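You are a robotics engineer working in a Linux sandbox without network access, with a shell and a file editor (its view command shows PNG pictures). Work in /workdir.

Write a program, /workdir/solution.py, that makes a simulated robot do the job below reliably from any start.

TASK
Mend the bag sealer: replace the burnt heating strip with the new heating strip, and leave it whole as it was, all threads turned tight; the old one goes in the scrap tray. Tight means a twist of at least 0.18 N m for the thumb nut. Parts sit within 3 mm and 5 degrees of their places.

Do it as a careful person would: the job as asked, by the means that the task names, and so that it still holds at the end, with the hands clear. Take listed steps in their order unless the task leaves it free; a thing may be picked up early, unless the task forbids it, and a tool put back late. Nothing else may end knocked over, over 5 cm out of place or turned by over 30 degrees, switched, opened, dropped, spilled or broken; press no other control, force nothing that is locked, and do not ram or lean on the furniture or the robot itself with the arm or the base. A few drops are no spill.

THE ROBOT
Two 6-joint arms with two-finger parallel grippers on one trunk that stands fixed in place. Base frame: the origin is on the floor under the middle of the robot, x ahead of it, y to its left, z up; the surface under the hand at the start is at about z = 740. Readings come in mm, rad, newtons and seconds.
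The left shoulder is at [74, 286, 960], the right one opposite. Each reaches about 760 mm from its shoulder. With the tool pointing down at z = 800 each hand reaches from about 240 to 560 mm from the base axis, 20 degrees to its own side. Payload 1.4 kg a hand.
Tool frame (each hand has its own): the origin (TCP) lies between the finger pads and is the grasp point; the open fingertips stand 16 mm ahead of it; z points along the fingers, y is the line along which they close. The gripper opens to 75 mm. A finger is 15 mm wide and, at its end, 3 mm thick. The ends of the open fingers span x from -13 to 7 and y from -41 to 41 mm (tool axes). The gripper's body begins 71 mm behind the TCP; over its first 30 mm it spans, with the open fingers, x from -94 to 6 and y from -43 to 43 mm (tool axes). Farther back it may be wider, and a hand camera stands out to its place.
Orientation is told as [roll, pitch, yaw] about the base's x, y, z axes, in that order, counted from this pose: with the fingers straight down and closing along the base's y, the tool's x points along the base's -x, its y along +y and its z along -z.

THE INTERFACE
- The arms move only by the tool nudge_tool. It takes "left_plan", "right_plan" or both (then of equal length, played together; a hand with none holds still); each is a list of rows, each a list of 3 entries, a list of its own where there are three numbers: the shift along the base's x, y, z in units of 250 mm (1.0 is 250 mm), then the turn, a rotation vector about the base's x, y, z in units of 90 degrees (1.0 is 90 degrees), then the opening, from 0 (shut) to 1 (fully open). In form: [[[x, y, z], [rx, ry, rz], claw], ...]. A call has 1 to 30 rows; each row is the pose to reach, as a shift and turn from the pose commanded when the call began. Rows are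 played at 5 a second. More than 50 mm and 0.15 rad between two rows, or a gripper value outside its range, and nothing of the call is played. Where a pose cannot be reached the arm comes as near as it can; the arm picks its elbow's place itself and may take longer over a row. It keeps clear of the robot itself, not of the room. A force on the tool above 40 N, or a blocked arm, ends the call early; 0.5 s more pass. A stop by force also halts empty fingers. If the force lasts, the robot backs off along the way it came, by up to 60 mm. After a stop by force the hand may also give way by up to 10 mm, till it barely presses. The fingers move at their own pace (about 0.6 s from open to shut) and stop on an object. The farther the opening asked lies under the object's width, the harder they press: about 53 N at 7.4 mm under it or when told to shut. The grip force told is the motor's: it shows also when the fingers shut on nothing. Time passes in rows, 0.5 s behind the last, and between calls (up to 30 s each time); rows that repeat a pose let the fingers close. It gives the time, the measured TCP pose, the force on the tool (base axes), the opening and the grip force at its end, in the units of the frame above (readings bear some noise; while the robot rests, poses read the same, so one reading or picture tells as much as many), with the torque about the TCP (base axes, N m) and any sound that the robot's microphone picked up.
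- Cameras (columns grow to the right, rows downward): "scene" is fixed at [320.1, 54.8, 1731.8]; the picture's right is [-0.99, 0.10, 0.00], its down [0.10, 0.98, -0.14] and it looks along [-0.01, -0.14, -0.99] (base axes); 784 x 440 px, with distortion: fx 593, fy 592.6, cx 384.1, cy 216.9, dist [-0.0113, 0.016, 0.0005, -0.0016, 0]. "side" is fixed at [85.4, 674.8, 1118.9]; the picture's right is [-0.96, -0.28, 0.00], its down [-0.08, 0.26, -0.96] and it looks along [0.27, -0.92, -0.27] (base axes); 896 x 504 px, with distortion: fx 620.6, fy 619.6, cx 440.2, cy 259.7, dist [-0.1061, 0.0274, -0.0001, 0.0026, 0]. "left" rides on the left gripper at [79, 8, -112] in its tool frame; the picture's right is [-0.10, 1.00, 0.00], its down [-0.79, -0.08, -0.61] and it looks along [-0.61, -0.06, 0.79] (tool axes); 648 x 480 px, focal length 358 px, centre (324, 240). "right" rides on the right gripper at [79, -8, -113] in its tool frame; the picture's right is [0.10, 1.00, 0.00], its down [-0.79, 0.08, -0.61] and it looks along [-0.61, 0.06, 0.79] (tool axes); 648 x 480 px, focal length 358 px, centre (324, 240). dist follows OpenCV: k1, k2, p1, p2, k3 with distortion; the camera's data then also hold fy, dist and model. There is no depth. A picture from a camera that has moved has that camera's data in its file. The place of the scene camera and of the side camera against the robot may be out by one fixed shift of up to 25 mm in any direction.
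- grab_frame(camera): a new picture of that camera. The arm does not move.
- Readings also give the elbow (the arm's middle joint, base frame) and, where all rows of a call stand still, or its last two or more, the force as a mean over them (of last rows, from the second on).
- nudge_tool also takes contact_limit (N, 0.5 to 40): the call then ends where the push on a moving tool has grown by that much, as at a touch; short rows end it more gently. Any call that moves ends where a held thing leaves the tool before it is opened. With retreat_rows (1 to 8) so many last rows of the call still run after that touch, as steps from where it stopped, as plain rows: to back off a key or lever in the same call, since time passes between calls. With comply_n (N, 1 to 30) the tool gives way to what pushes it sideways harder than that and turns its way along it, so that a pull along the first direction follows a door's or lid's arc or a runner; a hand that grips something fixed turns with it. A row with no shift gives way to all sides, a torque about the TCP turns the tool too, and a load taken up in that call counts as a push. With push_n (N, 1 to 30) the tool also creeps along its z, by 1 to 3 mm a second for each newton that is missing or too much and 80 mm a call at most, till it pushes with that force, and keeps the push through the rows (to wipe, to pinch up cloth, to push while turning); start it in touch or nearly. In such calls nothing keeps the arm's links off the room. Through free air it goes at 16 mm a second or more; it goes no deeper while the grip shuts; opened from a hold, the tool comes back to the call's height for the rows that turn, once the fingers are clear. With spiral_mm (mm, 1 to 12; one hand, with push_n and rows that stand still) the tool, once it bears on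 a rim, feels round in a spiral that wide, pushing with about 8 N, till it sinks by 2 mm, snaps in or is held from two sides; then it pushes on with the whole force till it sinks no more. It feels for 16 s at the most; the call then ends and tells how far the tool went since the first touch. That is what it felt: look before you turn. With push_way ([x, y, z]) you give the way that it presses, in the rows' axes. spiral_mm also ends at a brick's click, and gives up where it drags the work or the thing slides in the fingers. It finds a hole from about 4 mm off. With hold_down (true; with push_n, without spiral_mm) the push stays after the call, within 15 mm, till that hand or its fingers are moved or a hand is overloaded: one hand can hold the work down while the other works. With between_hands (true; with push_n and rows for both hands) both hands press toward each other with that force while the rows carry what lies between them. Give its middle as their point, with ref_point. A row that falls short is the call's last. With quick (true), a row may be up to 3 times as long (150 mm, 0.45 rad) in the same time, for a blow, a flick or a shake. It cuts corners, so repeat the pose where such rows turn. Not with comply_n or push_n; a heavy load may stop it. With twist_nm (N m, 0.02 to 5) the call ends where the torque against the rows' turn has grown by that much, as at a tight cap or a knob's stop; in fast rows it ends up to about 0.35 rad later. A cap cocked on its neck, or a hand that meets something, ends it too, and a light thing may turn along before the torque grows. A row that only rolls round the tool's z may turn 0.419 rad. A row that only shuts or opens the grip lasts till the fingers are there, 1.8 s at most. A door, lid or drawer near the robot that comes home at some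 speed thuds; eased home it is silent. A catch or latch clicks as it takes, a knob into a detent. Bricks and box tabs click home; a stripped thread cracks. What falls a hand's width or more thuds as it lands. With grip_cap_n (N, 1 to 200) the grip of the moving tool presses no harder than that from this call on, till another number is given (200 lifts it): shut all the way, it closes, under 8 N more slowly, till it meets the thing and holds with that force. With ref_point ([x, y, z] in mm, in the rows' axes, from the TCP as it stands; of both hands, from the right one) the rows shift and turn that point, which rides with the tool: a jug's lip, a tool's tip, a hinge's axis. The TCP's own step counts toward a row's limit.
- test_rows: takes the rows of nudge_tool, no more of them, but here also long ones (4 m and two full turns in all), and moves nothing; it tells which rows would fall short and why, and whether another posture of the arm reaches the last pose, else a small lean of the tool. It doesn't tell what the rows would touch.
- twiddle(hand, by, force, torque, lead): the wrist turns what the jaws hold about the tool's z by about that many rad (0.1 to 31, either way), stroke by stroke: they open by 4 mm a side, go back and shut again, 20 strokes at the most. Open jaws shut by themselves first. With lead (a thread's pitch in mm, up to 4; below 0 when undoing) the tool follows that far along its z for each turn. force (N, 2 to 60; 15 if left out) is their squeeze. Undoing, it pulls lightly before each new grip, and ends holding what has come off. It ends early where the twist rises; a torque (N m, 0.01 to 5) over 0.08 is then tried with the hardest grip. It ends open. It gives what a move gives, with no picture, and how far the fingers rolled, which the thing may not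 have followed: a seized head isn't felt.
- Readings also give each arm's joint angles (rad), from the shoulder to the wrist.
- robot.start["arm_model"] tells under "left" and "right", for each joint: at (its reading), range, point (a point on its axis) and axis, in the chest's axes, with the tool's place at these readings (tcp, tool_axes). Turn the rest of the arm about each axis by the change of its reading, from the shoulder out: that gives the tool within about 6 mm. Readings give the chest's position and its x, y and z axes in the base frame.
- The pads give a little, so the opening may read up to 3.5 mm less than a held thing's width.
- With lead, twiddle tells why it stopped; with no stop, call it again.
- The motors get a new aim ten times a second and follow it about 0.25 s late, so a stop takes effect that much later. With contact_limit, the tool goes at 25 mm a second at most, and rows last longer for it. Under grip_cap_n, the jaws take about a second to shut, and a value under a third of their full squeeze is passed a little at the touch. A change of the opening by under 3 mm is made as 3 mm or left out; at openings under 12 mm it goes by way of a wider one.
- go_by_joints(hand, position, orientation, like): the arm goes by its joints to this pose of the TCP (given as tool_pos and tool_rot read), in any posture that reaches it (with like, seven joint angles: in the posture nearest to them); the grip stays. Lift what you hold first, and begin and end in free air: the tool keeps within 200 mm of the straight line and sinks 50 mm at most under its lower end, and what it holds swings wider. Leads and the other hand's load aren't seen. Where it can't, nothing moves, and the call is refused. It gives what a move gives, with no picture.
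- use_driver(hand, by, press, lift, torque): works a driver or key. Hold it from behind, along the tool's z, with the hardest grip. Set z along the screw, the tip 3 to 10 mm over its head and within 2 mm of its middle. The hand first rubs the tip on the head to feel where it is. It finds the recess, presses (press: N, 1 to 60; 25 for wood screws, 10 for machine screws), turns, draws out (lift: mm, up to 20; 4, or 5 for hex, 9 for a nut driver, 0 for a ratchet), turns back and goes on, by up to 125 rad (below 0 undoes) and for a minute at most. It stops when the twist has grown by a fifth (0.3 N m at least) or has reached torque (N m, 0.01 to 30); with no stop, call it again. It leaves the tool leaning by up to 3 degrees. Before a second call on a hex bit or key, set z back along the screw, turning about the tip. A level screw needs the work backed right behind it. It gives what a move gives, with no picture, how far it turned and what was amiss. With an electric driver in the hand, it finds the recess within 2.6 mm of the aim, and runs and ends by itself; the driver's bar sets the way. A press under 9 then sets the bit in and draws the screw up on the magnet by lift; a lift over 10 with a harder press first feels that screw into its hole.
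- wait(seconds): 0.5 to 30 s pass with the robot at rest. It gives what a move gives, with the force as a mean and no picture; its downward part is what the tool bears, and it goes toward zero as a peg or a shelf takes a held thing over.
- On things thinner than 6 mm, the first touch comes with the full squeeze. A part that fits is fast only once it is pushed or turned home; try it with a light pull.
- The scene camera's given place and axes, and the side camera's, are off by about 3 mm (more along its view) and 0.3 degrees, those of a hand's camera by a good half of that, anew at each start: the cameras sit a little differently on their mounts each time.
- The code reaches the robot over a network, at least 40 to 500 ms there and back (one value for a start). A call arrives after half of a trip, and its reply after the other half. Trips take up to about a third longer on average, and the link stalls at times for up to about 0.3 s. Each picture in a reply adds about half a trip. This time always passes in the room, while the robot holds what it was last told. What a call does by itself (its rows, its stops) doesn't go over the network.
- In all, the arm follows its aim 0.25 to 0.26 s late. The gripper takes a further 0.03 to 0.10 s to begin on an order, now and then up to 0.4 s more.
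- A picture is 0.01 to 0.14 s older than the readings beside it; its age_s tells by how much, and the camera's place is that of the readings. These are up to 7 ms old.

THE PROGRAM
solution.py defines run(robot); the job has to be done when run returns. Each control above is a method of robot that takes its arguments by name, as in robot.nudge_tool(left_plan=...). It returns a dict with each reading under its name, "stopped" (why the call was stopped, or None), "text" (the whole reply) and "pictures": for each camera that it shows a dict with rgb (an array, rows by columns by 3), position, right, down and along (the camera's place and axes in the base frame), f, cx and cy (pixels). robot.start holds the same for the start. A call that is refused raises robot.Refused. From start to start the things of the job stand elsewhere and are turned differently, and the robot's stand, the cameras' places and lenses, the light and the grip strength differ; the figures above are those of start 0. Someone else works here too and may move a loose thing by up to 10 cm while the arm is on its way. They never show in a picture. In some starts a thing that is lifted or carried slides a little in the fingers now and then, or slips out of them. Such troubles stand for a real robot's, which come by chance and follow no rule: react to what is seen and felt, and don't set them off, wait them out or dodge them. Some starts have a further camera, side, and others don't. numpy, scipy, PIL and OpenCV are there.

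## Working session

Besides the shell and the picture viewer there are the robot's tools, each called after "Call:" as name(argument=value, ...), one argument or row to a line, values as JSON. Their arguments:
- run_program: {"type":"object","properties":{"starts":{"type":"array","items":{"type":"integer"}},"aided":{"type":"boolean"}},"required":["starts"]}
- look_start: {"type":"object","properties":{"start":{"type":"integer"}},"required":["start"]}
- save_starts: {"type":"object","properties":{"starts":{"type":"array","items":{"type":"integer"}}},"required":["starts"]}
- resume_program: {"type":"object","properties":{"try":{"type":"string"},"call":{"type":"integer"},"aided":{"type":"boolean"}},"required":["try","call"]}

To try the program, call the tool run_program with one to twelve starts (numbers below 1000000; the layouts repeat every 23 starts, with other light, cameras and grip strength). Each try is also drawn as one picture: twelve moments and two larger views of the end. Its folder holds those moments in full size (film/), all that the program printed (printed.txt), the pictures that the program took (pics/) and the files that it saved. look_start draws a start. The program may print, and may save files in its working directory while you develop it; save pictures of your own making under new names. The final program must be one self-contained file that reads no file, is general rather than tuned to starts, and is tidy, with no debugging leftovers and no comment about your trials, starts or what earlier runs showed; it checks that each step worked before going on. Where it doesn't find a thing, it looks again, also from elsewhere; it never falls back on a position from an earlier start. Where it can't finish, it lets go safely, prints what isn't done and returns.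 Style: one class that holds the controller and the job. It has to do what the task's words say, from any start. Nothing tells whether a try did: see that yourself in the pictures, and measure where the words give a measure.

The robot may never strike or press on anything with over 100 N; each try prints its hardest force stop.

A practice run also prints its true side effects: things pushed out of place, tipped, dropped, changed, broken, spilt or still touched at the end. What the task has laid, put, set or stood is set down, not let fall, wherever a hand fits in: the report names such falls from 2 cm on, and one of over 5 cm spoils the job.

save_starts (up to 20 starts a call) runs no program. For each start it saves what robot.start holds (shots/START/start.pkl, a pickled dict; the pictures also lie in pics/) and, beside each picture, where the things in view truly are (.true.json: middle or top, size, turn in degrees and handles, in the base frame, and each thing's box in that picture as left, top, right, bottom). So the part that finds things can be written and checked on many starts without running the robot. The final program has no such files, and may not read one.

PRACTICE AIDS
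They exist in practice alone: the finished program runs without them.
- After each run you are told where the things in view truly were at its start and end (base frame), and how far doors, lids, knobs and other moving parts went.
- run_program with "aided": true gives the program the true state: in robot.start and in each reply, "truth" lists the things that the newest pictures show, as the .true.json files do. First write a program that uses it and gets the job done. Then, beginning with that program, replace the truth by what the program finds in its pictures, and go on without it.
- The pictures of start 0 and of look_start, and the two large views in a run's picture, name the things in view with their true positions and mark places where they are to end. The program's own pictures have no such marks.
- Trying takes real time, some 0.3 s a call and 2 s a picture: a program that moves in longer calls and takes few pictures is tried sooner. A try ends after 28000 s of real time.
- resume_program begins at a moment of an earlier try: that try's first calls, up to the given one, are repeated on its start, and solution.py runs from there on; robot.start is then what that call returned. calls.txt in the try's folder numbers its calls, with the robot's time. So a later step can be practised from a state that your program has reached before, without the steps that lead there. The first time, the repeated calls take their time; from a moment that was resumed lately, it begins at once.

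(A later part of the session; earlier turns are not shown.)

```bash
cd /workdir && grep -n "    def " src/c_job.py | tr '\n' ' ' | sed 's/    def //g; s/(self[^)]*)://g'; echo; sed -n '/    def blocks/,/    def fetch/p' src/c_job.py
```

```text
107:__init__ 134:reading 138:bent 142:tool 146:aim 149:as_read 152:sealer 156:place_of 161:sealer_blocks 167:blocks(self, but=(), studs=False): 175:room 189:held_by 194:play 219:check_grip 226:go 229:off 233:settle 239:set_fingers 242:rise 247:aloft 254:route 259:    wanted(pose): 286:travel 301:lower 314:look 322:aim_view 326:find_mount 335:sealer_edges 340:see_sealer 353:    miss(belief): 369:match_part 386:see_part 393:see_held 411:look_at 422:go_home 431:look_down 442:other_views 452:spot_sealer 461:spot_tray 466:tray_moved 473:floor_at 478:rest 492:spot_part 521:find_part 536:find_tray 539:seek 547:look_over 553:follow_sealer 560:find_sealer 576:find_things 590:survey 600:hover 604:room_at_part 614:way_to_hold 631:holds 641:bare_table 650:barred_to 658:free_spots 677:can_get_to 682:can_carry 687:takes 692:way_to_park 697:    within_reach(spot, hold): 701:    spots_for(take, margin): 715:ways_to_goal 724:way_to_take 733:way_to_move 736:reserve_spots 744:turning_range 748:    fits(yaw, heights): 752:    limit(side): 758:plan_turning 777:opening_for 785:approach 814:shut_on 819:grasp 834:hold 844:lift 852:put 865:let_go 872:fetch 888:park 897:is_fit 901:uncover 907:examine 929:way_to_roll 945:way_to_pass 962:pass_over 980:recover 999:swing 1010:comes_off 1022:unscrew 1044:start_nut 1053:moment 1056:tighten 1067:screw_on 1098:sight 1108:held_off 1113:over 1117:carry 1122:onto_stud 1147:onto_studs 1168:is_seated 1174:check_seat 1191:install 
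    def blocks(self, but=(), studs=False):
        """What stands in the way, the table first, apart from the parts named."""
        parts = [name for name in [*self.fitted, *self.lying] if name in PARTS and name not in but]
        return ([(np.eye(4), (0, -900, 0), (1000, 900, TABLE - 2))] + self.sealer_blocks()
                + [(self.place_of(name), self.parts[name].hull[0], self.parts[name].hull[-1]) for name in parts]
                + [(self.lying[tray], low, high) for tray in TRAYS if tray in self.lying for low, high in TRAY_WALLS]
                + [(self.sealer(), (x - 3, -3, 0), (x + 3, 3, STUD_TOP)) for x in (-STUD_X, STUD_X) if studs])

    def room(self, hand, pose, opening, blocks, held=None):
        """How far the arm, and a part that it holds, keep from the things at a pose; below 0 where it can't get."""
        ease = linkage(hand, pose)[2]
        if ease < -25:
            return ease
        reading = self.as_read(hand, pose)
        ease = min(linkage(hand, reading)[2], gap(arm_balls(hand, reading, opening)[:-5], BODY))
        room = ease if ease < 0 else gap(arm_balls(hand, pose, opening), blocks)
        if held:
            balls = np.vstack([self.parts[held.name].balls + (shift, 0, 0, 0) for shift in held.shifts])
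            balls[:, :3] = at(pose @ held.pose, balls[:, :3])
            room = min(room, gap(balls, blocks + BODY) + 4)
        return room

    def held_by(self, hand):
        return self.held if self.held and self.held.hand == hand else None

    # ------------------------------------------------------------ moving

    def play(self, hand, poses, openings=None, touching=False, **options):
        """Take a hand through poses, five a second. Returns why the robot stopped, if it did.

        What the hand falls short in free air is made up for from the next move on: wholly after a
        long move, where it is sag, and in part after a short one, where it is mostly friction.
        """
        openings = np.broadcast_to(self.opening[hand] if openings is None else openings, len(poses))
        self.opening[hand] = float(openings[-1])
        for first in range(0, len(poses), 22):
            sent, aims = self.sent[hand], [self.as_read(hand, pose) for pose in poses[first:first + 22]]
            steps = [step_to(sent, aim) for aim in aims]
            rows = [[(step[:3] / 250).tolist(), (step[3:] / (90 * DEG)).tolist(), float(opening) / 75]
                    for step, opening in zip(steps, openings[first:])]
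            try:
                self.state = self.robot.nudge_tool(**{f"{hand}_plan": rows}, **options)
            except self.robot.Refused as refusal:
                raise Setback(f"the {hand} arm refused a move: {refusal}") from refusal
            share = np.r_[np.full(3, min(1, 0.4 + np.linalg.norm(steps[-1][:3]) / 120)), 1, 1, 1]
            share = 1 if self.state["stopped"] else 0 if touching else share
            self.sent[hand] = stepped(aims[-1], share * step_to(aims[-1], self.reading(hand)))
            if self.state["stopped"] or np.linalg.norm(step_to(aims[-1], self.reading(hand))[:3]) > 25:
                break
        self.check_grip()
        return self.state["stopped"]

    def check_grip(self):
        if self.held and self.state[f"{self.held.hand}_grip_width"] < 2 * self.parts[self.held.name].half[1] - 6.5:
            self.last[self.held.name] = self.tool(self.held.hand) @ self.held.pose
            self.stray, self.held = self.held.name, None
            self.lying.pop(self.stray, None)
            raise Setback(f"the {self.parts[self.stray].title} slipped out of the fingers")

    def go(self, hand, pose, opening=None, step=35.0, **options):
        return self.play(hand, between(self.aim(hand), pose, step) + [pose], opening, **options)

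    def off(self, hand, pose):
        """From the fingertips to where they would be at a pose."""
        return at(pose, TIP) - at(self.tool(hand), TIP)

    def settle(self, hand, pose, within, opening=None, step=12.0):
        for _ in range(4):
            self.go(hand, pose, opening, step)
            if np.linalg.norm(self.off(hand, pose)[:2]) < within:
                break

    def set_fingers(self, hand, opening):
        self.play(hand, [self.aim(hand)] * 3, opening, True)

    def rise(self, hand, height, step):
        """Raise a hand from where it is; close to the robot's body, also away from that."""
        tool = self.tool(hand)
        self.go(hand, frame((0.5 * height * (tool[0, 3] < 205), 0, height)) @ tool, step=step)

    def aloft(self, hand, pose):
        """The pose lifted over the sealer, and drawn in as far as the arm needs for that."""
        pose = raised(pose, max(0, TABLE + RAIL + 70 - at(pose, TIP)[2]))
        inward = np.array([60, 300 * SIDE[hand], pose[2, 3]]) - pose[:3, 3]
        ways = [frame(inward * k / np.linalg.norm(inward)) @ pose for k in range(0, 120, 10)]
        return next((way for way in ways if linkage(hand, self.as_read(hand, way))[2] > 0), pose)

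    def route(self, hand, start, goal, opening, held):
        """The shortest way through free air that has room, else the roomiest one, as poses; or None."""
        blocks = self.blocks([held.name] if held else [], True)
        room = partial(self.room, hand, opening=opening, blocks=blocks, held=held)

        def wanted(pose):
            """The hand strays by a centimetre on its way, but hardly when it goes straight up or down."""
            return min(22, *(there + 0.6 * np.linalg.norm(step_to(end, pose) * (1, 1, 0, 60, 60, 60))
                             for end, there in ends))

        side, ends = SIDE[hand], [(end, room(end) - 2) for end in (start, goal)]
        least, up, over = min(0, ends[0][1]), self.aloft(hand, start), self.aloft(hand, goal)
        inward = flat((60, 300 * side, 0), -0.4 * side) @ frame((-60, -300 * side, 0))
        hubs = [hand_pose((x, y, 930), yaw)
                for x, y in ((310, 150 * side), (300, 300 * side), (330, 0), self.belief[12:14])
                for yaw in (-0.5 * side, yaw_of(goal) + np.pi, yaw_of(start) + np.pi)]
        hubs += [inward @ up, inward @ over]
        best = (-np.inf, None)
        for stops in [[goal], [up, goal], [over, goal], [up, over, goal]] + [[up, hub, over, goal] for hub in hubs]:
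            rooms = np.array([(room(pose), wanted(pose)) for leg in zip([start] + stops, stops)
                              for pose in between(*leg, 15)])
            spare = (rooms[:, 0] - rooms[:, 1]).min()
            if rooms[:, 0].min() > least and spare > best[0] + 1:
                best = spare, stops
            if best[0] >= 0:
                break
        stops = best[1]
        if best[0] < -8 and ends[1][1] > least - 2:
            targets = random_poses(hand, 200, self.tries)
            stops = detour(start, goal, lambda pose: room(pose) > max(least, wanted(pose) - 8), targets) or stops
        return stops and [pose for leg in zip([start] + stops, stops) for pose in between(*leg) + [leg[1]]]

    def travel(self, hand, goal, opening=None, alone=True):
        """Take a hand to a pose through free air; alone, once the other one is out of the way."""
        other = OTHER[hand]
        if alone and np.linalg.norm(self.off(other, HOME[other])) > 30:
            self.travel(other, HOME[other], alone=False)
        if opening and opening < self.opening[hand] - 10:
            self.set_fingers(hand, opening)
        held = self.held_by(hand)
        width = 2 * self.parts[held.name].half[1] if held else opening or self.opening[hand]
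        poses = self.route(hand, self.aim(hand), goal, width, held)
        if not poses:
            raise Setback(f"no free way for the {hand} hand")
        if self.play(hand, poses, opening) or np.linalg.norm(self.off(hand, goal)) > 20:
            raise Setback(f"the {hand} arm was stopped on its way")

    def lower(self, hand, pose):
        """Go down to a pose, pressing with a few newtons at most. Returns how far above it the hand came to rest."""
        extra = 0
        for _ in range(3):
            self.go(hand, raised(pose, -extra), step=4.0, touching=True, contact_limit=15)
            above = -self.off(hand, pose)[2]
            if above < 1.8 or extra >= 8:
                break
            extra = min(8, extra + above)
        return above

    # ------------------------------------------------------------ seeing

    def look(self, hand):
        view = make_view(self.robot.grab_frame(camera=hand)["pictures"][hand])
        view.hand, view.reading = hand, view.pose @ inv(self.camera[hand])
        self.aim_view(view)
        view.blind |= shade(view, [at(view.tool, hull) for hull in finger_hulls(self.state[f"{hand}_grip_width"])], 3)
        view.blind |= behind_stand(view.pose[:3, 3], rays_of(view))
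        return view

    def aim_view(self, view):
        view.tool = self.bent(view.hand, view.reading) @ view.reading
        view.pose = view.tool @ frame(self.mount[view.hand]) @ self.camera[view.hand]

    def find_mount(self, hand):
        """Measure how the hand's camera sits, by where it sees the open fingertips."""
        view = make_view(self.robot.grab_frame(camera=hand)["pictures"][hand])
        view.pose = self.camera[hand]
        model = finger_model(self.state[f"{hand}_grip_width"])
        found = locate(view, model, np.eye(4), (2, 2, 2, 0.01, 0.01, 0.01), span=4)
        if found.share > 0.3:
            self.mount[hand] = -found.pose[:3, 3]

    def sealer_edges(self):
        bar = next((name for name in ("cover", "new", "old") if name in self.fitted), None)
        return sealer_model(bar, {end: 26 + self.fitted[name] if name in self.fitted else None
                                  for end, name in ((-1, "rear"), (1, "front"))}, "old" in self.fitted)

    def see_sealer(self, view, span=8):
        """Find the sealer in a hand's view and learn the arm's offsets from it. Returns its pose in that view."""
        guess, hand = self.sealer(), view.hand
        about = np.array([np.clip(at(inv(guess), view.tool[:3, 3])[0], -STUD_X, STUD_X), 0, 0])
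        few_edges = "cover" in self.fitted and "old" not in self.fitted
        spread = (15, 15, 0.5, 0.2, 0.2, 4) if few_edges else (15, 15, 6, 3, 3, 4)
        found = locate(view, self.sealer_edges(), guess, spread, about, span, min(span // 5, 8))
        if found.share < 0.6:
            if span < 30:
                return self.see_sealer(view, 32)
            raise Setback("the sealer isn't where it was")
        as_read = inv(self.bent(hand, view.reading)) @ found.pose

        def miss(belief):
            seen = self.bent(hand, view.reading, belief) @ as_read
            return twist(frame(-about) @ inv(self.sealer(belief)) @ seen @ frame(about))

        now = miss(self.belief)
        slopes = np.column_stack([(miss(self.belief + 1e-5 * e) - now) / 1e-5 for e in np.eye(15)])
        noise = found.doubt + np.diag(np.r_[0.6, 0.6, 0.8, np.full(3, 0.25 * DEG)] ** 2)
        self.doubt += np.diag(np.r_[np.full(12, 0.03 * DEG), 0.2, 0.2, 0.05 * DEG] ** 2)
        if now @ np.linalg.solve(slopes @ self.doubt @ slopes.T + noise, now) > 30:
            self.doubt[12:, 12:] += np.diag([20, 20, 5 * DEG]) ** 2
        gain = self.doubt @ slopes.T @ np.linalg.inv(slopes @ self.doubt @ slopes.T + noise)
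        self.belief -= gain @ now
        self.doubt -= gain @ slopes @ self.doubt
        self.aim_view(view)
        return self.bent(hand, view.reading) @ as_read

    def match_part(self, view, name, guess, span):
        """Fit a part that lies near the guess, by the end that is under the hand.

        A fallen one may lie aslant. The bare outline of a toppled one tells little of its
        distance, so it is kept at the height and slope of the guess.
        """
        thing = self.parts[name]
        about = (min(0, 28 - thing.half[0]), 0, 0)
        spin, swing = (0.01, 0) if thing.round else (5, span // 4) if about[0] else (90, 3 * span)
        slack = (8, 10, 5) if name == self.stray else (2.5, 0.6, 0.6)
        found = locate(view, thing.model, guess, (15, 15, *slack, spin), about, span, swing)
        if thing is not PARTS[name]:
            pose, eye = guess @ flat((0, 0, 0), yaw_of(found.pose) - yaw_of(guess)), view.pose[:3, 3]
            ray, offset = at(found.pose, about) - eye, at(pose, about) - eye
            found.pose = frame(ray * offset[2] / ray[2] - offset) @ pose
        return found

    def see_part(self, view, name, guess):
        for span in (8, 30):
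            found = self.match_part(view, name, guess, span)
            if found.share > 0.6:
                return found.pose
        raise Setback(f"the {self.parts[name].title} isn't where it was")

    def see_held(self, view):
        """Measure how the part sits in the fingers, and hide it from what else is sought in the view.

        It is taken to sit about as it was grasped, unless a pose further from that fits clearly better.
        Tells whether it was found.
        """
        held, thing = self.held, self.parts[self.held.name]
        guess, about = view.tool @ held.grasped, at(inv(held.grasped), TIP)
        priors = ([(1.5, 0.6, 1, 1, 1.5, 0.01), (6, 0.8, 5, 2, 15, 0.01)] if thing.round else
                  [(3, 0.5, 1.5, 1.5, 1.2, 0.3), (15, 0.6, 4, 2, 10, 0.6)])
        found, slid = (locate(view, thing.model, guess, spread, about, 2 * spread[0]) for spread in priors)
        if slid.share > max(found.share + 0.1, 0.55):
            found, held.grasped = slid, inv(view.tool) @ slid.pose
< truncated lines 241-445 >
...lf.stray)[1:]
        room, above = self.room(hand, pose @ grip, opening, blocks), raised(pose @ grip, self.hover(name, pose))
        return room if room < 0 else min(room, self.room(hand, above, opening, blocks))

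    def way_to_hold(self, hand, name, pose, grip, margin=1.5):
        """Of the equal turns of a part at a pose, a roomy one in which the hand can hold it by that grip, or None.

        The cover is kept the same way round unless that leaves hardly any room.
        """
        ways, best = [pose @ flat((0, 0, 0), np.pi * k) for k in (0, 1)], None
        if self.parts[name].round:
            yaw = np.arctan2(pose[1, 3] - 300 * SIDE[hand], pose[0, 3] - 60)
            ways = [flat(pose[:3, 3], yaw + k * DEG) for k in (0, 20, -20, 40, -40, 60, -60, 80, -80, 100, -100)]
        for way in ways:
            room = self.room_at_part(hand, name, way, grip, self.parts[name].opening)
            if room > margin:
                best, margin = way, room
                if room > (12 if self.parts[name].round else 4 if name == "cover" else 8):
                    break
        return best

    def holds(self, name, poses, grips, margin=1.5):
        """Each (hand, grip, pose) by which a part can be held at one of the poses."""
        first = self.tries // 2 % len(grips)
        for grip in grips[first:] + grips[:first]:
            for hand in ("right", "left"):
                ways = (self.way_to_hold(hand, name, pose, grip, margin) for pose in poses)
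                way = next((way for way in ways if way is not None), None)
                if way is not None:
                    yield SimpleNamespace(hand=hand, grip=grip, pose=way)

    def bare_table(self):
        """A grid of places on the table, and how far the table or the spares tray is seen to be bare around each."""
        tops = [top_view(view, TABLE, (390, -65), (240, 540), 5) for view in self.overviews]
        places = tops[0][0]
        bare = np.any([(maps["table"] + maps["green"] > 0.5) & seen for _, maps, seen in tops], axis=0)
        bare = (bare & (places[..., 0] < 565)).astype(np.uint8)
        bare = cv2.morphologyEx(bare, cv2.MORPH_CLOSE, np.ones((3, 3), np.uint8))
        return places, cv2.distanceTransform(bare, cv2.DIST_L2, 3) * 5

    def barred_to(self, name):
        """Blocks in which a part isn't put down: around the other things, beyond the hinge and in the scrap tray."""
        taken = {other: pose for other, pose in self.reserved.items() if other in self.fitted} | self.lying
        return self.blocks([name])[1:] + BODY + [
            (self.sealer(), (-900, -300, -RAIL), (-150, 50, 0)), (self.lying["scrap"], (-160, -55, -4), (160, 55, 12)),
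            *[(pose, self.parts[other].hull[0] - 10, self.parts[other].hull[-1] + 10)
              for other, pose in taken.items() if other in PARTS and other != name]]

    def free_spots(self, name, near):
        """Places on the table or in the spares tray where a part can lie with room around it, the nearest first."""
        thing = self.parts[name]
        places, clear = self.bare_table()
        yaws = [0] if thing.round else yaw_of(self.sealer()) + np.arange(-90, 90, 15) * DEG
        points = places[::3, ::3][clear[::3, ::3] > 20] + thing.depth * UP
        poses = np.repeat([flat((0, 0, 0), yaw) for yaw in yaws], len(points), axis=0)
        poses[:, :3, 3] = np.tile(points, (len(yaws), 1))
        balls = np.tile(thing.balls, (len(poses), 1, 1))
        balls[..., :3] = thing.balls[:, :3] @ poses[:, :3, :3].transpose(0, 2, 1) + poses[:, None, :3, 3]
        cells = (balls[..., 1::-1] - places[0, 0, 1::-1]) / 5
        free = np.minimum(gap(balls, self.barred_to(name)), sample(clear, cells).min(1) - thing.half[1])
        cost = (np.linalg.norm(poses[:, :2, 3] - near[:2, 3], axis=1) + 4 * np.maximum(0, poses[:, 0, 3] - 480)
                - 5 * np.minimum(free, 35) - 60 * abs(poses[:, :3, 0] @ near[:3, 0]))
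        if thing.round:    # a nut is hard to get at beside the sealer, under its lever, close by and far out
            cost -= 3 * np.minimum(gap(balls, [(self.sealer(), (-900, -400, -RAIL), (145, 60, 0))]), 90)
            cost += 3 * np.maximum(0, abs(poses[:, 0, 3] - 360) - 60)
        return (raised(poses[i], self.floor_at(poses[i, :3, 3]) - TABLE) for i in np.argsort(cost) if free[i] > 12)

    def can_get_to(self, name, take):
        """Whether there is a free way from home to above a part that is held like that."""
        above = raised(take.pose @ take.grip, HOVER)
        return self.route(take.hand, HOME[take.hand], above, self.parts[name].opening, None)

    def can_carry(self, name, take, pose):
        """Whether there is a free way from above where a part is taken to above that pose."""
        start, goal = (raised(end @ take.grip, self.hover(name, end)) for end in (take.pose, pose))
        return self.route(take.hand, start, goal, 24, SimpleNamespace(name=name, pose=inv(take.grip), shifts=[0]))

    def takes(self, name, grips):
        """Each (hand, grip, pose) by which a part can be reached and held where it is; if need be, without room."""
        holds = partial(self.holds, name, [self.place_of(name)], grips)
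        return (take for take in holds(1.5 if any(holds()) else -3) if self.can_get_to(name, take))

    def way_to_park(self, name, takes, then=None):
        """A free spot and the one of the ways to take the part that can put it there.

        then: ways to hold it, one of which must be able to take it from that spot.
        """
        def within_reach(spot, hold):
            return all(self.way_to_hold(hold.hand, name, frame(shift) @ spot, hold.grip) is not None
                       for shift in box((-6, 6), (-6, 6), (0,)))

        def spots_for(take, margin):
            for spot in self.free_spots(name, take.pose):
                way = self.way_to_hold(take.hand, name, spot, take.grip, margin)
                if (way is not None and self.room(take.hand, raised(way @ take.grip, 60), 32, self.blocks()) > 20
                        and any(within_reach(spot, hold) for hold in then or [take])):
                    yield SimpleNamespace(hand=take.hand, grip=take.grip, pose=way)

        for margin, some in zip((9, 1.5), tee(takes)):
            for take in some:
                for put in islice(spots_for(take, margin), 8):
                    if self.can_carry(name, take, put.pose) and self.can_get_to(name, put):
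                        return take, put.pose
        raise Setback(f"no place to put the {self.parts[name].title} down")

    def ways_to_goal(self, name):
        """The ways to hold a part where it is to end: the burnt strip in the scrap tray, the others on the sealer."""
        if name in NUTS:
            return [self.plan_turning(name)]
        if name == "old":
            spots = [self.lying["scrap"] @ flat((x, y, self.parts[name].depth), yaw * DEG) for x, y, yaw in SCRAP_SPOTS]
            return list(self.holds(name, spots, self.parts[name].grips[:5]))
        return list(self.holds(name, [self.sealer() @ self.parts[name].seat], self.parts[name].grips[:3]))

    def way_to_take(self, name, ends):
        """The first of the given ways to hold a part that can bring it there, and how it is taken then; or None."""
        for end in ends:
            pose = self.way_to_hold(end.hand, name, self.place_of(name), end.grip)
            take = SimpleNamespace(hand=end.hand, grip=end.grip, pose=pose)
            if pose is not None and self.can_get_to(name, take) and self.can_carry(name, take, end.pose):
                return end, take
        return None

    def way_to_move(self, name, then):
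        return self.way_to_park(name, self.takes(name, self.parts[name].grips), then)

    def reserve_spots(self):
        """Keep spots for the cover and, if it has to change hands, the burnt strip: few places suit them."""
        self.reserved = {}
        for name in ("old", "cover"):
            if name in self.fitted and (name == "cover" or not self.way_to_take(name, self.ways_to_goal(name))):
                with suppress(Setback):
                    self.reserved[name] = self.way_to_move(name, self.ways_to_goal(name))[1]

    def turning_range(self, hand, grip, seat, ahead):
        """The lowest and the highest yaw to which a hand can turn a nut at that seat, or None if it can't get there."""
        blocks = self.blocks(PARTS)

        def fits(yaw, heights):
            tool = flat(seat[:3, 3], yaw) @ grip
            return all(self.room(hand, raised(tool, height), 37, blocks) > 6 for height in heights)

        def limit(side):
            yaws = ahead + side * 5 * DEG * np.arange(17)
            return next((yaw for yaw, beyond in zip(yaws, yaws[1:]) if not fits(beyond, (2, 10 + 5 * side))), yaws[-1])

        return (limit(-1), limit(1)) if fits(ahead, (0, HOVER + THREAD)) else None

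    def plan_turning(self, name):
        """The hand, the grip and the range of yaws with which a nut is best turned on its stud."""
        seat, best = self.sealer() @ self.parts[name].seat, None
        for hand in SIDE:
            x, y = seat[:2, 3] - (60, 300 * SIDE[hand])
            ahead = np.arctan2(y, x)
            for rank, grip in enumerate(TURNING_GRIPS):
                low, high = self.turning_range(hand, grip, seat, ahead) or (ahead, ahead)
                score = min(high - low, 2.4) - 0.1 * rank - 0.05 * np.hypot(x, y) / 100
                if high - low > 0.6 and (not best or score > best.score):
                    spare = max(0, high - low - 2.4) / 2
                    best = SimpleNamespace(hand=hand, grip=grip, low=low + spare, high=high - spare, score=score,
                                           pose=flat(seat[:3, 3], ahead))
        if not best:
            raise Setback(f"no hand can turn the {self.parts[name].title}")
        return best

    # ------------------------------------------------------------ taking and putting

    def opening_for(self, name, hand, pose, grip):
        """The widest opening that has room around a part. On the sealer it is one that can't take hold of the rail."""
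        thing, on_rail = self.parts[name], pose[2, 3] > TABLE + RAIL and name not in NUTS
        widest = thing.opening if is_tilted(pose @ grip) else 32 if on_rail else 75
        rooms = {wide: self.room_at_part(hand, name, pose, grip, wide)
                 for wide in thing.opening + np.array([12, 6, 0]) if wide <= widest}
        return next(wide for wide, room in rooms.items() if room > min(9, rooms[thing.opening]) - 0.5)

    def approach(self, name, take):
        """Bring the open fingers around a part, looking first. Returns the part's pose as the hand has it."""
        thing, hand, pose = self.parts[name], take.hand, take.pose
        for _ in range(3):
            opening = self.opening_for(name, hand, pose, take.grip)
            self.travel(hand, raised(pose @ take.grip, HOVER), opening)
            view = self.look(hand)
            if name in self.fitted:
                seen = raised(self.see_sealer(view) @ thing.seat, self.fitted[name])
            else:
                self.last[name] = self.lying.pop(name)
                seen = self.see_part(view, name, pose)
            turned = 0 if thing.round else wrap(2 * (yaw_of(seen) - yaw_of(pose))) / 2
            slope = 0 if thing.round or abs(seen[2, 0]) < 2.5 * DEG else np.arcsin(seen[2, 0])
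            before, pose = pose, sloped(seen[:3, 3], yaw_of(pose) + turned, slope)
            if name not in self.fitted:
                self.lying[name] = pose
            if np.linalg.norm(at(pose @ take.grip, TIP) - at(before @ take.grip, TIP)) < 7 and abs(turned) < 4 * DEG:
                break
        else:
            raise Setback(f"the looks at the {thing.title} don't agree")
        if not thing.round:
            tip = at(pose @ take.grip, TIP)
            pose = raised(pose, at(inv(pose), tip)[2] - at(inv(seen), tip)[2])
        self.settle(hand, raised(pose @ take.grip, thing.depth + 5), 1.8, opening)
        if self.lower(hand, pose @ take.grip) > 3:
            raise Setback(f"the fingers don't get around the {thing.title}")
        return pose

    def shut_on(self, thing, hand):
        """Shut the fingers, and tell whether they have stopped at a part's width."""
        self.set_fingers(hand, 0)
        return -5 < self.state[f"{hand}_grip_width"] - 2 * thing.half[1] < 2.5

    def grasp(self, name, hand, pose):
        """Shut the fingers on a part that lies between them at that pose.

        A tilted hand stands on its lower finger, and has to sink as they shut.
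        """
        if is_tilted(self.aim(hand)):
            for _ in range(4):
                self.play(hand, [raised(self.aim(hand), -1)] * 2, self.opening[hand] - 3, True)
        if not self.shut_on(self.parts[name], hand):
            if name == "old" and name in self.fitted:    # it may have left the rail inside the cover
                del self.fitted[name]
                self.buried, self.last[name] = True, self.lying["cover"]
            raise Setback(f"the fingers missed the {self.parts[name].title}")
        self.hold(name, hand, pose)

    def hold(self, name, hand, pose):
        """Note that the shut fingers hold a part that was at that pose, and have drawn it to their middle."""
        held = inv(self.tool(hand)) @ pose
        if not self.parts[name].round:
            held = frame((0, 0, 0), turn([0, 0, wrap(np.pi - yaw_of(held))])) @ held
        held[1, 3] -= at(held, at(inv(held), TIP) * (0 if self.parts[name].round else (1, 0, 1)))[1]
        self.held = SimpleNamespace(name=name, hand=hand, pose=held, grasped=held, shifts=[0])
        if name == self.stray and self.is_fit(name):
            self.stray, self.searched = None, []

    def lift(self):
        """Lift the held part clear of where it lay."""
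        hand, name = self.held.hand, self.held.name
        self.lying[name] = self.place_of(name)
        self.fitted.pop(name, None)
        self.rise(hand, self.hover(name, self.lying[name]), 4.0)
        del self.lying[name]

    def put(self, pose):
        """Set the held part down at a pose."""
        hand, name = self.held.hand, self.held.name
        self.travel(hand, raised(pose @ inv(self.held.pose), HOVER))
        if self.parts[name] is PARTS[name]:
            self.see_held(self.look(hand))
        goal = pose @ inv(self.held.pose)
        self.go(hand, raised(goal, 14), step=12.0)
        if self.lower(hand, raised(goal, -1)) > (7 if self.parts[name].round else 13) + 2 * self.tries:
            raise Setback(f"something is under the {self.parts[name].title}")
        self.lying[name] = pose
        self.let_go(hand, self.parts[name].opening)

    def let_go(self, hand, opening):
        """Ease the hand, open it and raise it."""
        self.held = None
        self.play(hand, [self.tool(hand)] * 2, None, True)
        self.set_fingers(hand, opening)
        self.rise(hand, HOVER, 10.0)

    def fetch(self, name, ends):
```

```bash
cd /workdir && cat src/b_arm.py
```

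```text
# ---------------------------------------------------------------- the arms

SIDE = {"left": 1, "right": -1}
OTHER = {"left": "right", "right": "left"}
TIP = np.array([2.0, 0.0, 16.0])          # the middle between the fingertips, in the tool frame
DOWN = np.diag([-1.0, 1.0, -1.0])
BODY = [(np.eye(4), (-200, -600, 600), (160, 600, 839))] + [
    (frame((60, 300 * side, 0)), (-50, -60, 0), (70, 60, 1020)) for side in (1, -1)]
STAND = (168, 862), (158, TABLE)          # x and z of the upper and lower front edge of the robot's stand


def hand_pose(tip, yaw, lean=0.0, tilt=0.0):
    """The tool with its fingertips at a point; they lean away from the camera and tilt sideways (degrees)."""
    axes = turn([0, 0, yaw]) @ turn([tilt * DEG, 0, 0]) @ turn([0, -lean * DEG, 0]) @ DOWN
    return frame(tip, axes) @ frame(-TIP)


def raised(pose, height):
    return frame(height * UP) @ pose


def step_to(start, goal):
    """The shift and the turn, along and about the base's axes, from one pose to another."""
    return np.r_[goal[:3, 3] - start[:3, 3], turn_of(goal[:3, :3] @ start[:3, :3].T)]


def stepped(pose, step):
    return frame(pose[:3, 3] + step[:3], turn(step[3:]) @ pose[:3, :3])


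def between(start, goal, pace=35.0):
    """Poses on the straight way from one pose to another."""
    step = step_to(start, goal)
    count = max(1, int(np.ceil(max(np.linalg.norm(step[:3]) / pace, np.linalg.norm(step[3:]) / 0.13))))
    return [stepped(start, step * i / count) for i in range(1, count + 1)]


def random_poses(hand, count, seed):
    """Tool poses scattered over the near part of the table."""
    draws = np.random.default_rng(seed).uniform((180, -50, 800, -1.7, -5), (380, 520, 980, 1.7, 25), (count, 5))
    return [hand_pose((x, y * SIDE[hand], z), yaw + np.arctan2((y - 300) * SIDE[hand], x - 60), lean)
            for x, y, z, yaw, lean in draws]


def detour(start, goal, is_free, targets):
    """The stops on a free way to a goal, or None: a tree grows from each end toward the targets, till they meet."""
    def grow(tree, target):
        path = min(tree, key=lambda path: np.linalg.norm((path[-1] - target) * (70, 70, 70, 1)))
        poses = between(path[-1], target, 15)
        free = list(takewhile(is_free, poses))
        tree += [path + [pose] for pose in free[::-3]]
        return path + free[-1:], len(free) == len(poses)

    def shortened(stops):
        if len(stops) < 3:
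            return stops[1:]
        skip = next((k for k in range(len(stops) - 1, 1, -1) if all(map(is_free, between(stops[0], stops[k], 15)))), 1)
        return [stops[skip]] + shortened(stops[skip:])

    trees = [[start]], [[goal]]
    for count, target in enumerate(targets):
        first, _ = grow(trees[count % 2], target)
        second, met = grow(trees[1 - count % 2], first[-1])
        if met:
            return shortened((first + second[-2::-1])[::-1 if count % 2 else 1])
    return None


def linkage(hand, pose):
    """The arm at a tool pose: a point on each joint's axis, the axes, and about how many mm it keeps off its limits."""
    x, z = pose[:3, 0], pose[:3, 2]
    base, wrist = np.array([60.0, 300 * SIDE[hand], 960]), at(pose, (-43.8, 0, -166.4))
    out, across, _ = turn([0, 0, np.arctan2(*(wrist - base)[1::-1])]).T
    pitch = np.arctan2(z @ out, z[2]) % (2 * np.pi)
    shoulder, crook = base + 20 * out, wrist - 74 * (np.sin(pitch) * out + np.cos(pitch) * UP)
    stretch = np.linalg.norm(crook - shoulder)
    knee = np.arccos(np.clip((stretch ** 2 - 264 ** 2 - 252.2 ** 2) / (2 * 264 * 252.2), -1, 1))
    upper = (np.arctan2((crook - shoulder) @ out, crook[2] - 960)
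             - np.arctan2(252.2 * np.sin(knee), 264 + 252.2 * np.cos(knee)))
    elbow = shoulder + 264 * (np.sin(upper) * out + np.cos(upper) * UP)
    sway = np.cos(pitch) * out - np.sin(pitch) * UP
    roll = np.arctan2(-sway @ pose[:3, 1], sway @ x)
    angles = 2.7 - knee, 1.46 - abs(pitch - upper - knee - 0.24), np.arccos(abs(z @ across)) - 0.15, 1.97 - abs(roll)
    ease = min(503 - stretch, 200 * min(angles))
    return np.array([base, shoulder, elbow, crook, wrist, wrist]), np.array([UP, across, across, across, sway, z]), ease


def bend(hand, pose, offsets):
    """What takes a pose as the motors read it to the true one, when the joints are off by these angles."""
    points, axes, _ = linkage(hand, pose)
    whole = np.eye(4)
    for point, axis, angle in zip(points, axes, offsets):
        swing = turn(axis * angle)
        whole = whole @ frame(point - swing @ point, swing)
    return whole


def behind_stand(eye, rays):
    """Which rays from a camera run into the robot's stand before they reach the table."""
    slope = rays[..., 0] / np.maximum(-rays[..., 2], 1e-6)
    return np.any([eye[0] + slope * max(0, eye[2] - z) < x for x, z in STAND], axis=0)


def arm_balls(hand, pose, opening):
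    """Balls (x, y, z, radius) that fill the hand and the arm."""
    finger = np.array([(2, -2, 10, 5), (0, 4, -12, 9), (-25, 2, -14, 7), (0, 12, -32, 11), (-48, 5, -32, 9),
                       (0, 21, -52, 13), (-45, 14, -55, 13), (-84, 6, -55, 12)], float) + (0, opening / 2, 0, 0)
    half = np.vstack([finger, (0, 31, -80, 18), (-84, 31, -80, 18)])
    balls = np.vstack([half, half * (1, -1, 1, 1), (79, 0, -112, 34), (35, 0, -112, 15), (-44, 0, -110, 40)])
    balls[:, :3] = at(pose, balls[:, :3])
    (_, _, elbow, crook, wrist, _), axes, _ = linkage(hand, pose)
    links = [wrist, wrist - 45 * axes[4], crook - 25 * axes[4], *np.linspace(crook, elbow, 4, endpoint=False)]
    return np.vstack([balls, np.column_stack([links, np.full(len(links), 42.0)])])


def gap(balls, blocks):
    """The least distance between balls and blocks (pose, low corner, high corner); one for each set of balls."""
    least = np.inf
    for pose, low, high in blocks:
        local = at(inv(pose), balls[..., :3])
        out = np.maximum(low - local, local - high)
        apart = np.linalg.norm(np.maximum(out, 0), axis=-1) + np.minimum(out.max(-1), 0) - balls[..., 3]
        least = np.minimum(least, apart.min(-1))
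    return least
```

```bash
cd /workdir && sed -n '/    def fetch/,/    def uncover/p' src/c_job.py; sed -n '/    def hover/,/    def way_to_hold/p' src/c_job.py; sed -n 1,106p src/c_job.py | grep -n -i "grip\|HOVER\|HOME\|SCRAP_SPOTS" 
```

```text
    def fetch(self, name, ends):
        """Take a part in one of the given ways to hold it at its goal; if need be, by way of a free spot.

        Returns that way.
        """
        way = self.way_to_take(name, ends)
        if ends and not way:
            self.park(name, ends)
            way = self.way_to_take(name, ends)
        if not way:
            raise Setback(f"no hand can bring the {self.parts[name].title} to its place")
        end, take = way
        self.grasp(name, take.hand, self.approach(name, take))
        self.lift()
        return end

    def park(self, name, then):
        """Move a part to a free spot from which one of those ways to hold it can take it."""
        take, spot = self.way_to_move(name, then)
        self.grasp(name, take.hand, self.approach(name, take))
        self.lift()
        self.put(spot)

    # ------------------------------------------------------------ a fallen part

    def is_fit(self, name):
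        """Whether a part can go to its place the way it lies; the burnt strip may lie either way up."""
        return self.parts[name] is PARTS[name] or name == "old"

    def uncover(self):
    def hover(self, name, pose):
        """How high a part has to be over that pose to be carried freely."""
        return OVER_STUDS if pose[2, 3] > TABLE + RAIL and not self.parts[name].round else HOVER

    def room_at_part(self, hand, name, pose, grip, opening):
        """The room that a hand has around a part and above it, the table apart; none if it can't see it from there."""
        eye = (raised(pose @ grip, HOVER) @ self.camera[hand])[:3, 3]
        near_end = at(grip, TIP) * (1, 0, 0) - (min(40, self.parts[name].half[0]), 0, 0)
        if behind_stand(eye, at(pose, near_end) - eye):
            return -50
        blocks = self.blocks(PARTS if pose[2, 3] > TABLE + RAIL else [name], name == self.stray)[1:]
        room, above = self.room(hand, pose @ grip, opening, blocks), raised(pose @ grip, self.hover(name, pose))
        return room if room < 0 else min(room, self.room(hand, above, opening, blocks))

    def way_to_hold(self, hand, name, pose, grip, margin=1.5):
5:def part(title, pattern, model, half, depth, seat, catch, grips):
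15:        catch=catch, grips=grips, opening=37 if half[1] > 12 else min(2 * half[1] + 11, 32),
21:def bar_grips(depth):
38:        grips = [hand_pose((0, 0, -depth / 2), 0, lean) @ frame((0, 0, 4)) for lean in (-10, 25, -30, 40, 10)]
41:                         grips if thing.round else bar_grips(min(depth, 14))))
68:def nut_grip(lean, tilt=0):
72:TURNING_GRIPS = [nut_grip(lean) for lean in (15, 10, 20, 25, 5, 30, 0, 35)]
73:NUT_GRIPS = TURNING_GRIPS + [nut_grip(42), nut_grip(-15)] + [    # the further ones get a nut out of a corner
74:    nut_grip(lean, side * tilt) for tilt in (12, 20) for lean in (40, 25, 10) for side in (1, -1)]
76:    old=part("burnt strip", PATTERNS["old"], old_strip_model, (118, 7), 9, (0, 0, 9), 21, bar_grips(9)),
77:    new=part("new strip", PATTERNS["new"], new_strip_model, (118, 7), 9, (0, 0, 9), 21, bar_grips(9)),
78:    cover=part("strip cover", PATTERNS["cover"], cover_model, (123, 12), 11, (0, 0, 12), 12.5, bar_grips(11)),
79:    rear=part("rear nut", PATTERNS["nut"], nut_model, (13, 13), 14, (-STUD_X, 0, 26), 9.5, NUT_GRIPS),
80:    front=part("front nut", PATTERNS["nut"], nut_model, (13, 13), 14, (STUD_X, 0, 26), 9.5, NUT_GRIPS))
84:HOME = {"left": hand_pose((230, 400, 975), 0.4), "right": hand_pose((235, -340, 975), 0)}
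85:HOVER, OVER_STUDS = 28.0, 42.0
93:SCRAP_SPOTS = ((0, 0, 0), (0, 20, 0), (0, -20, 0), (0, 0, 10), (0, 0, -10),    # x, y and degrees in the tray
```

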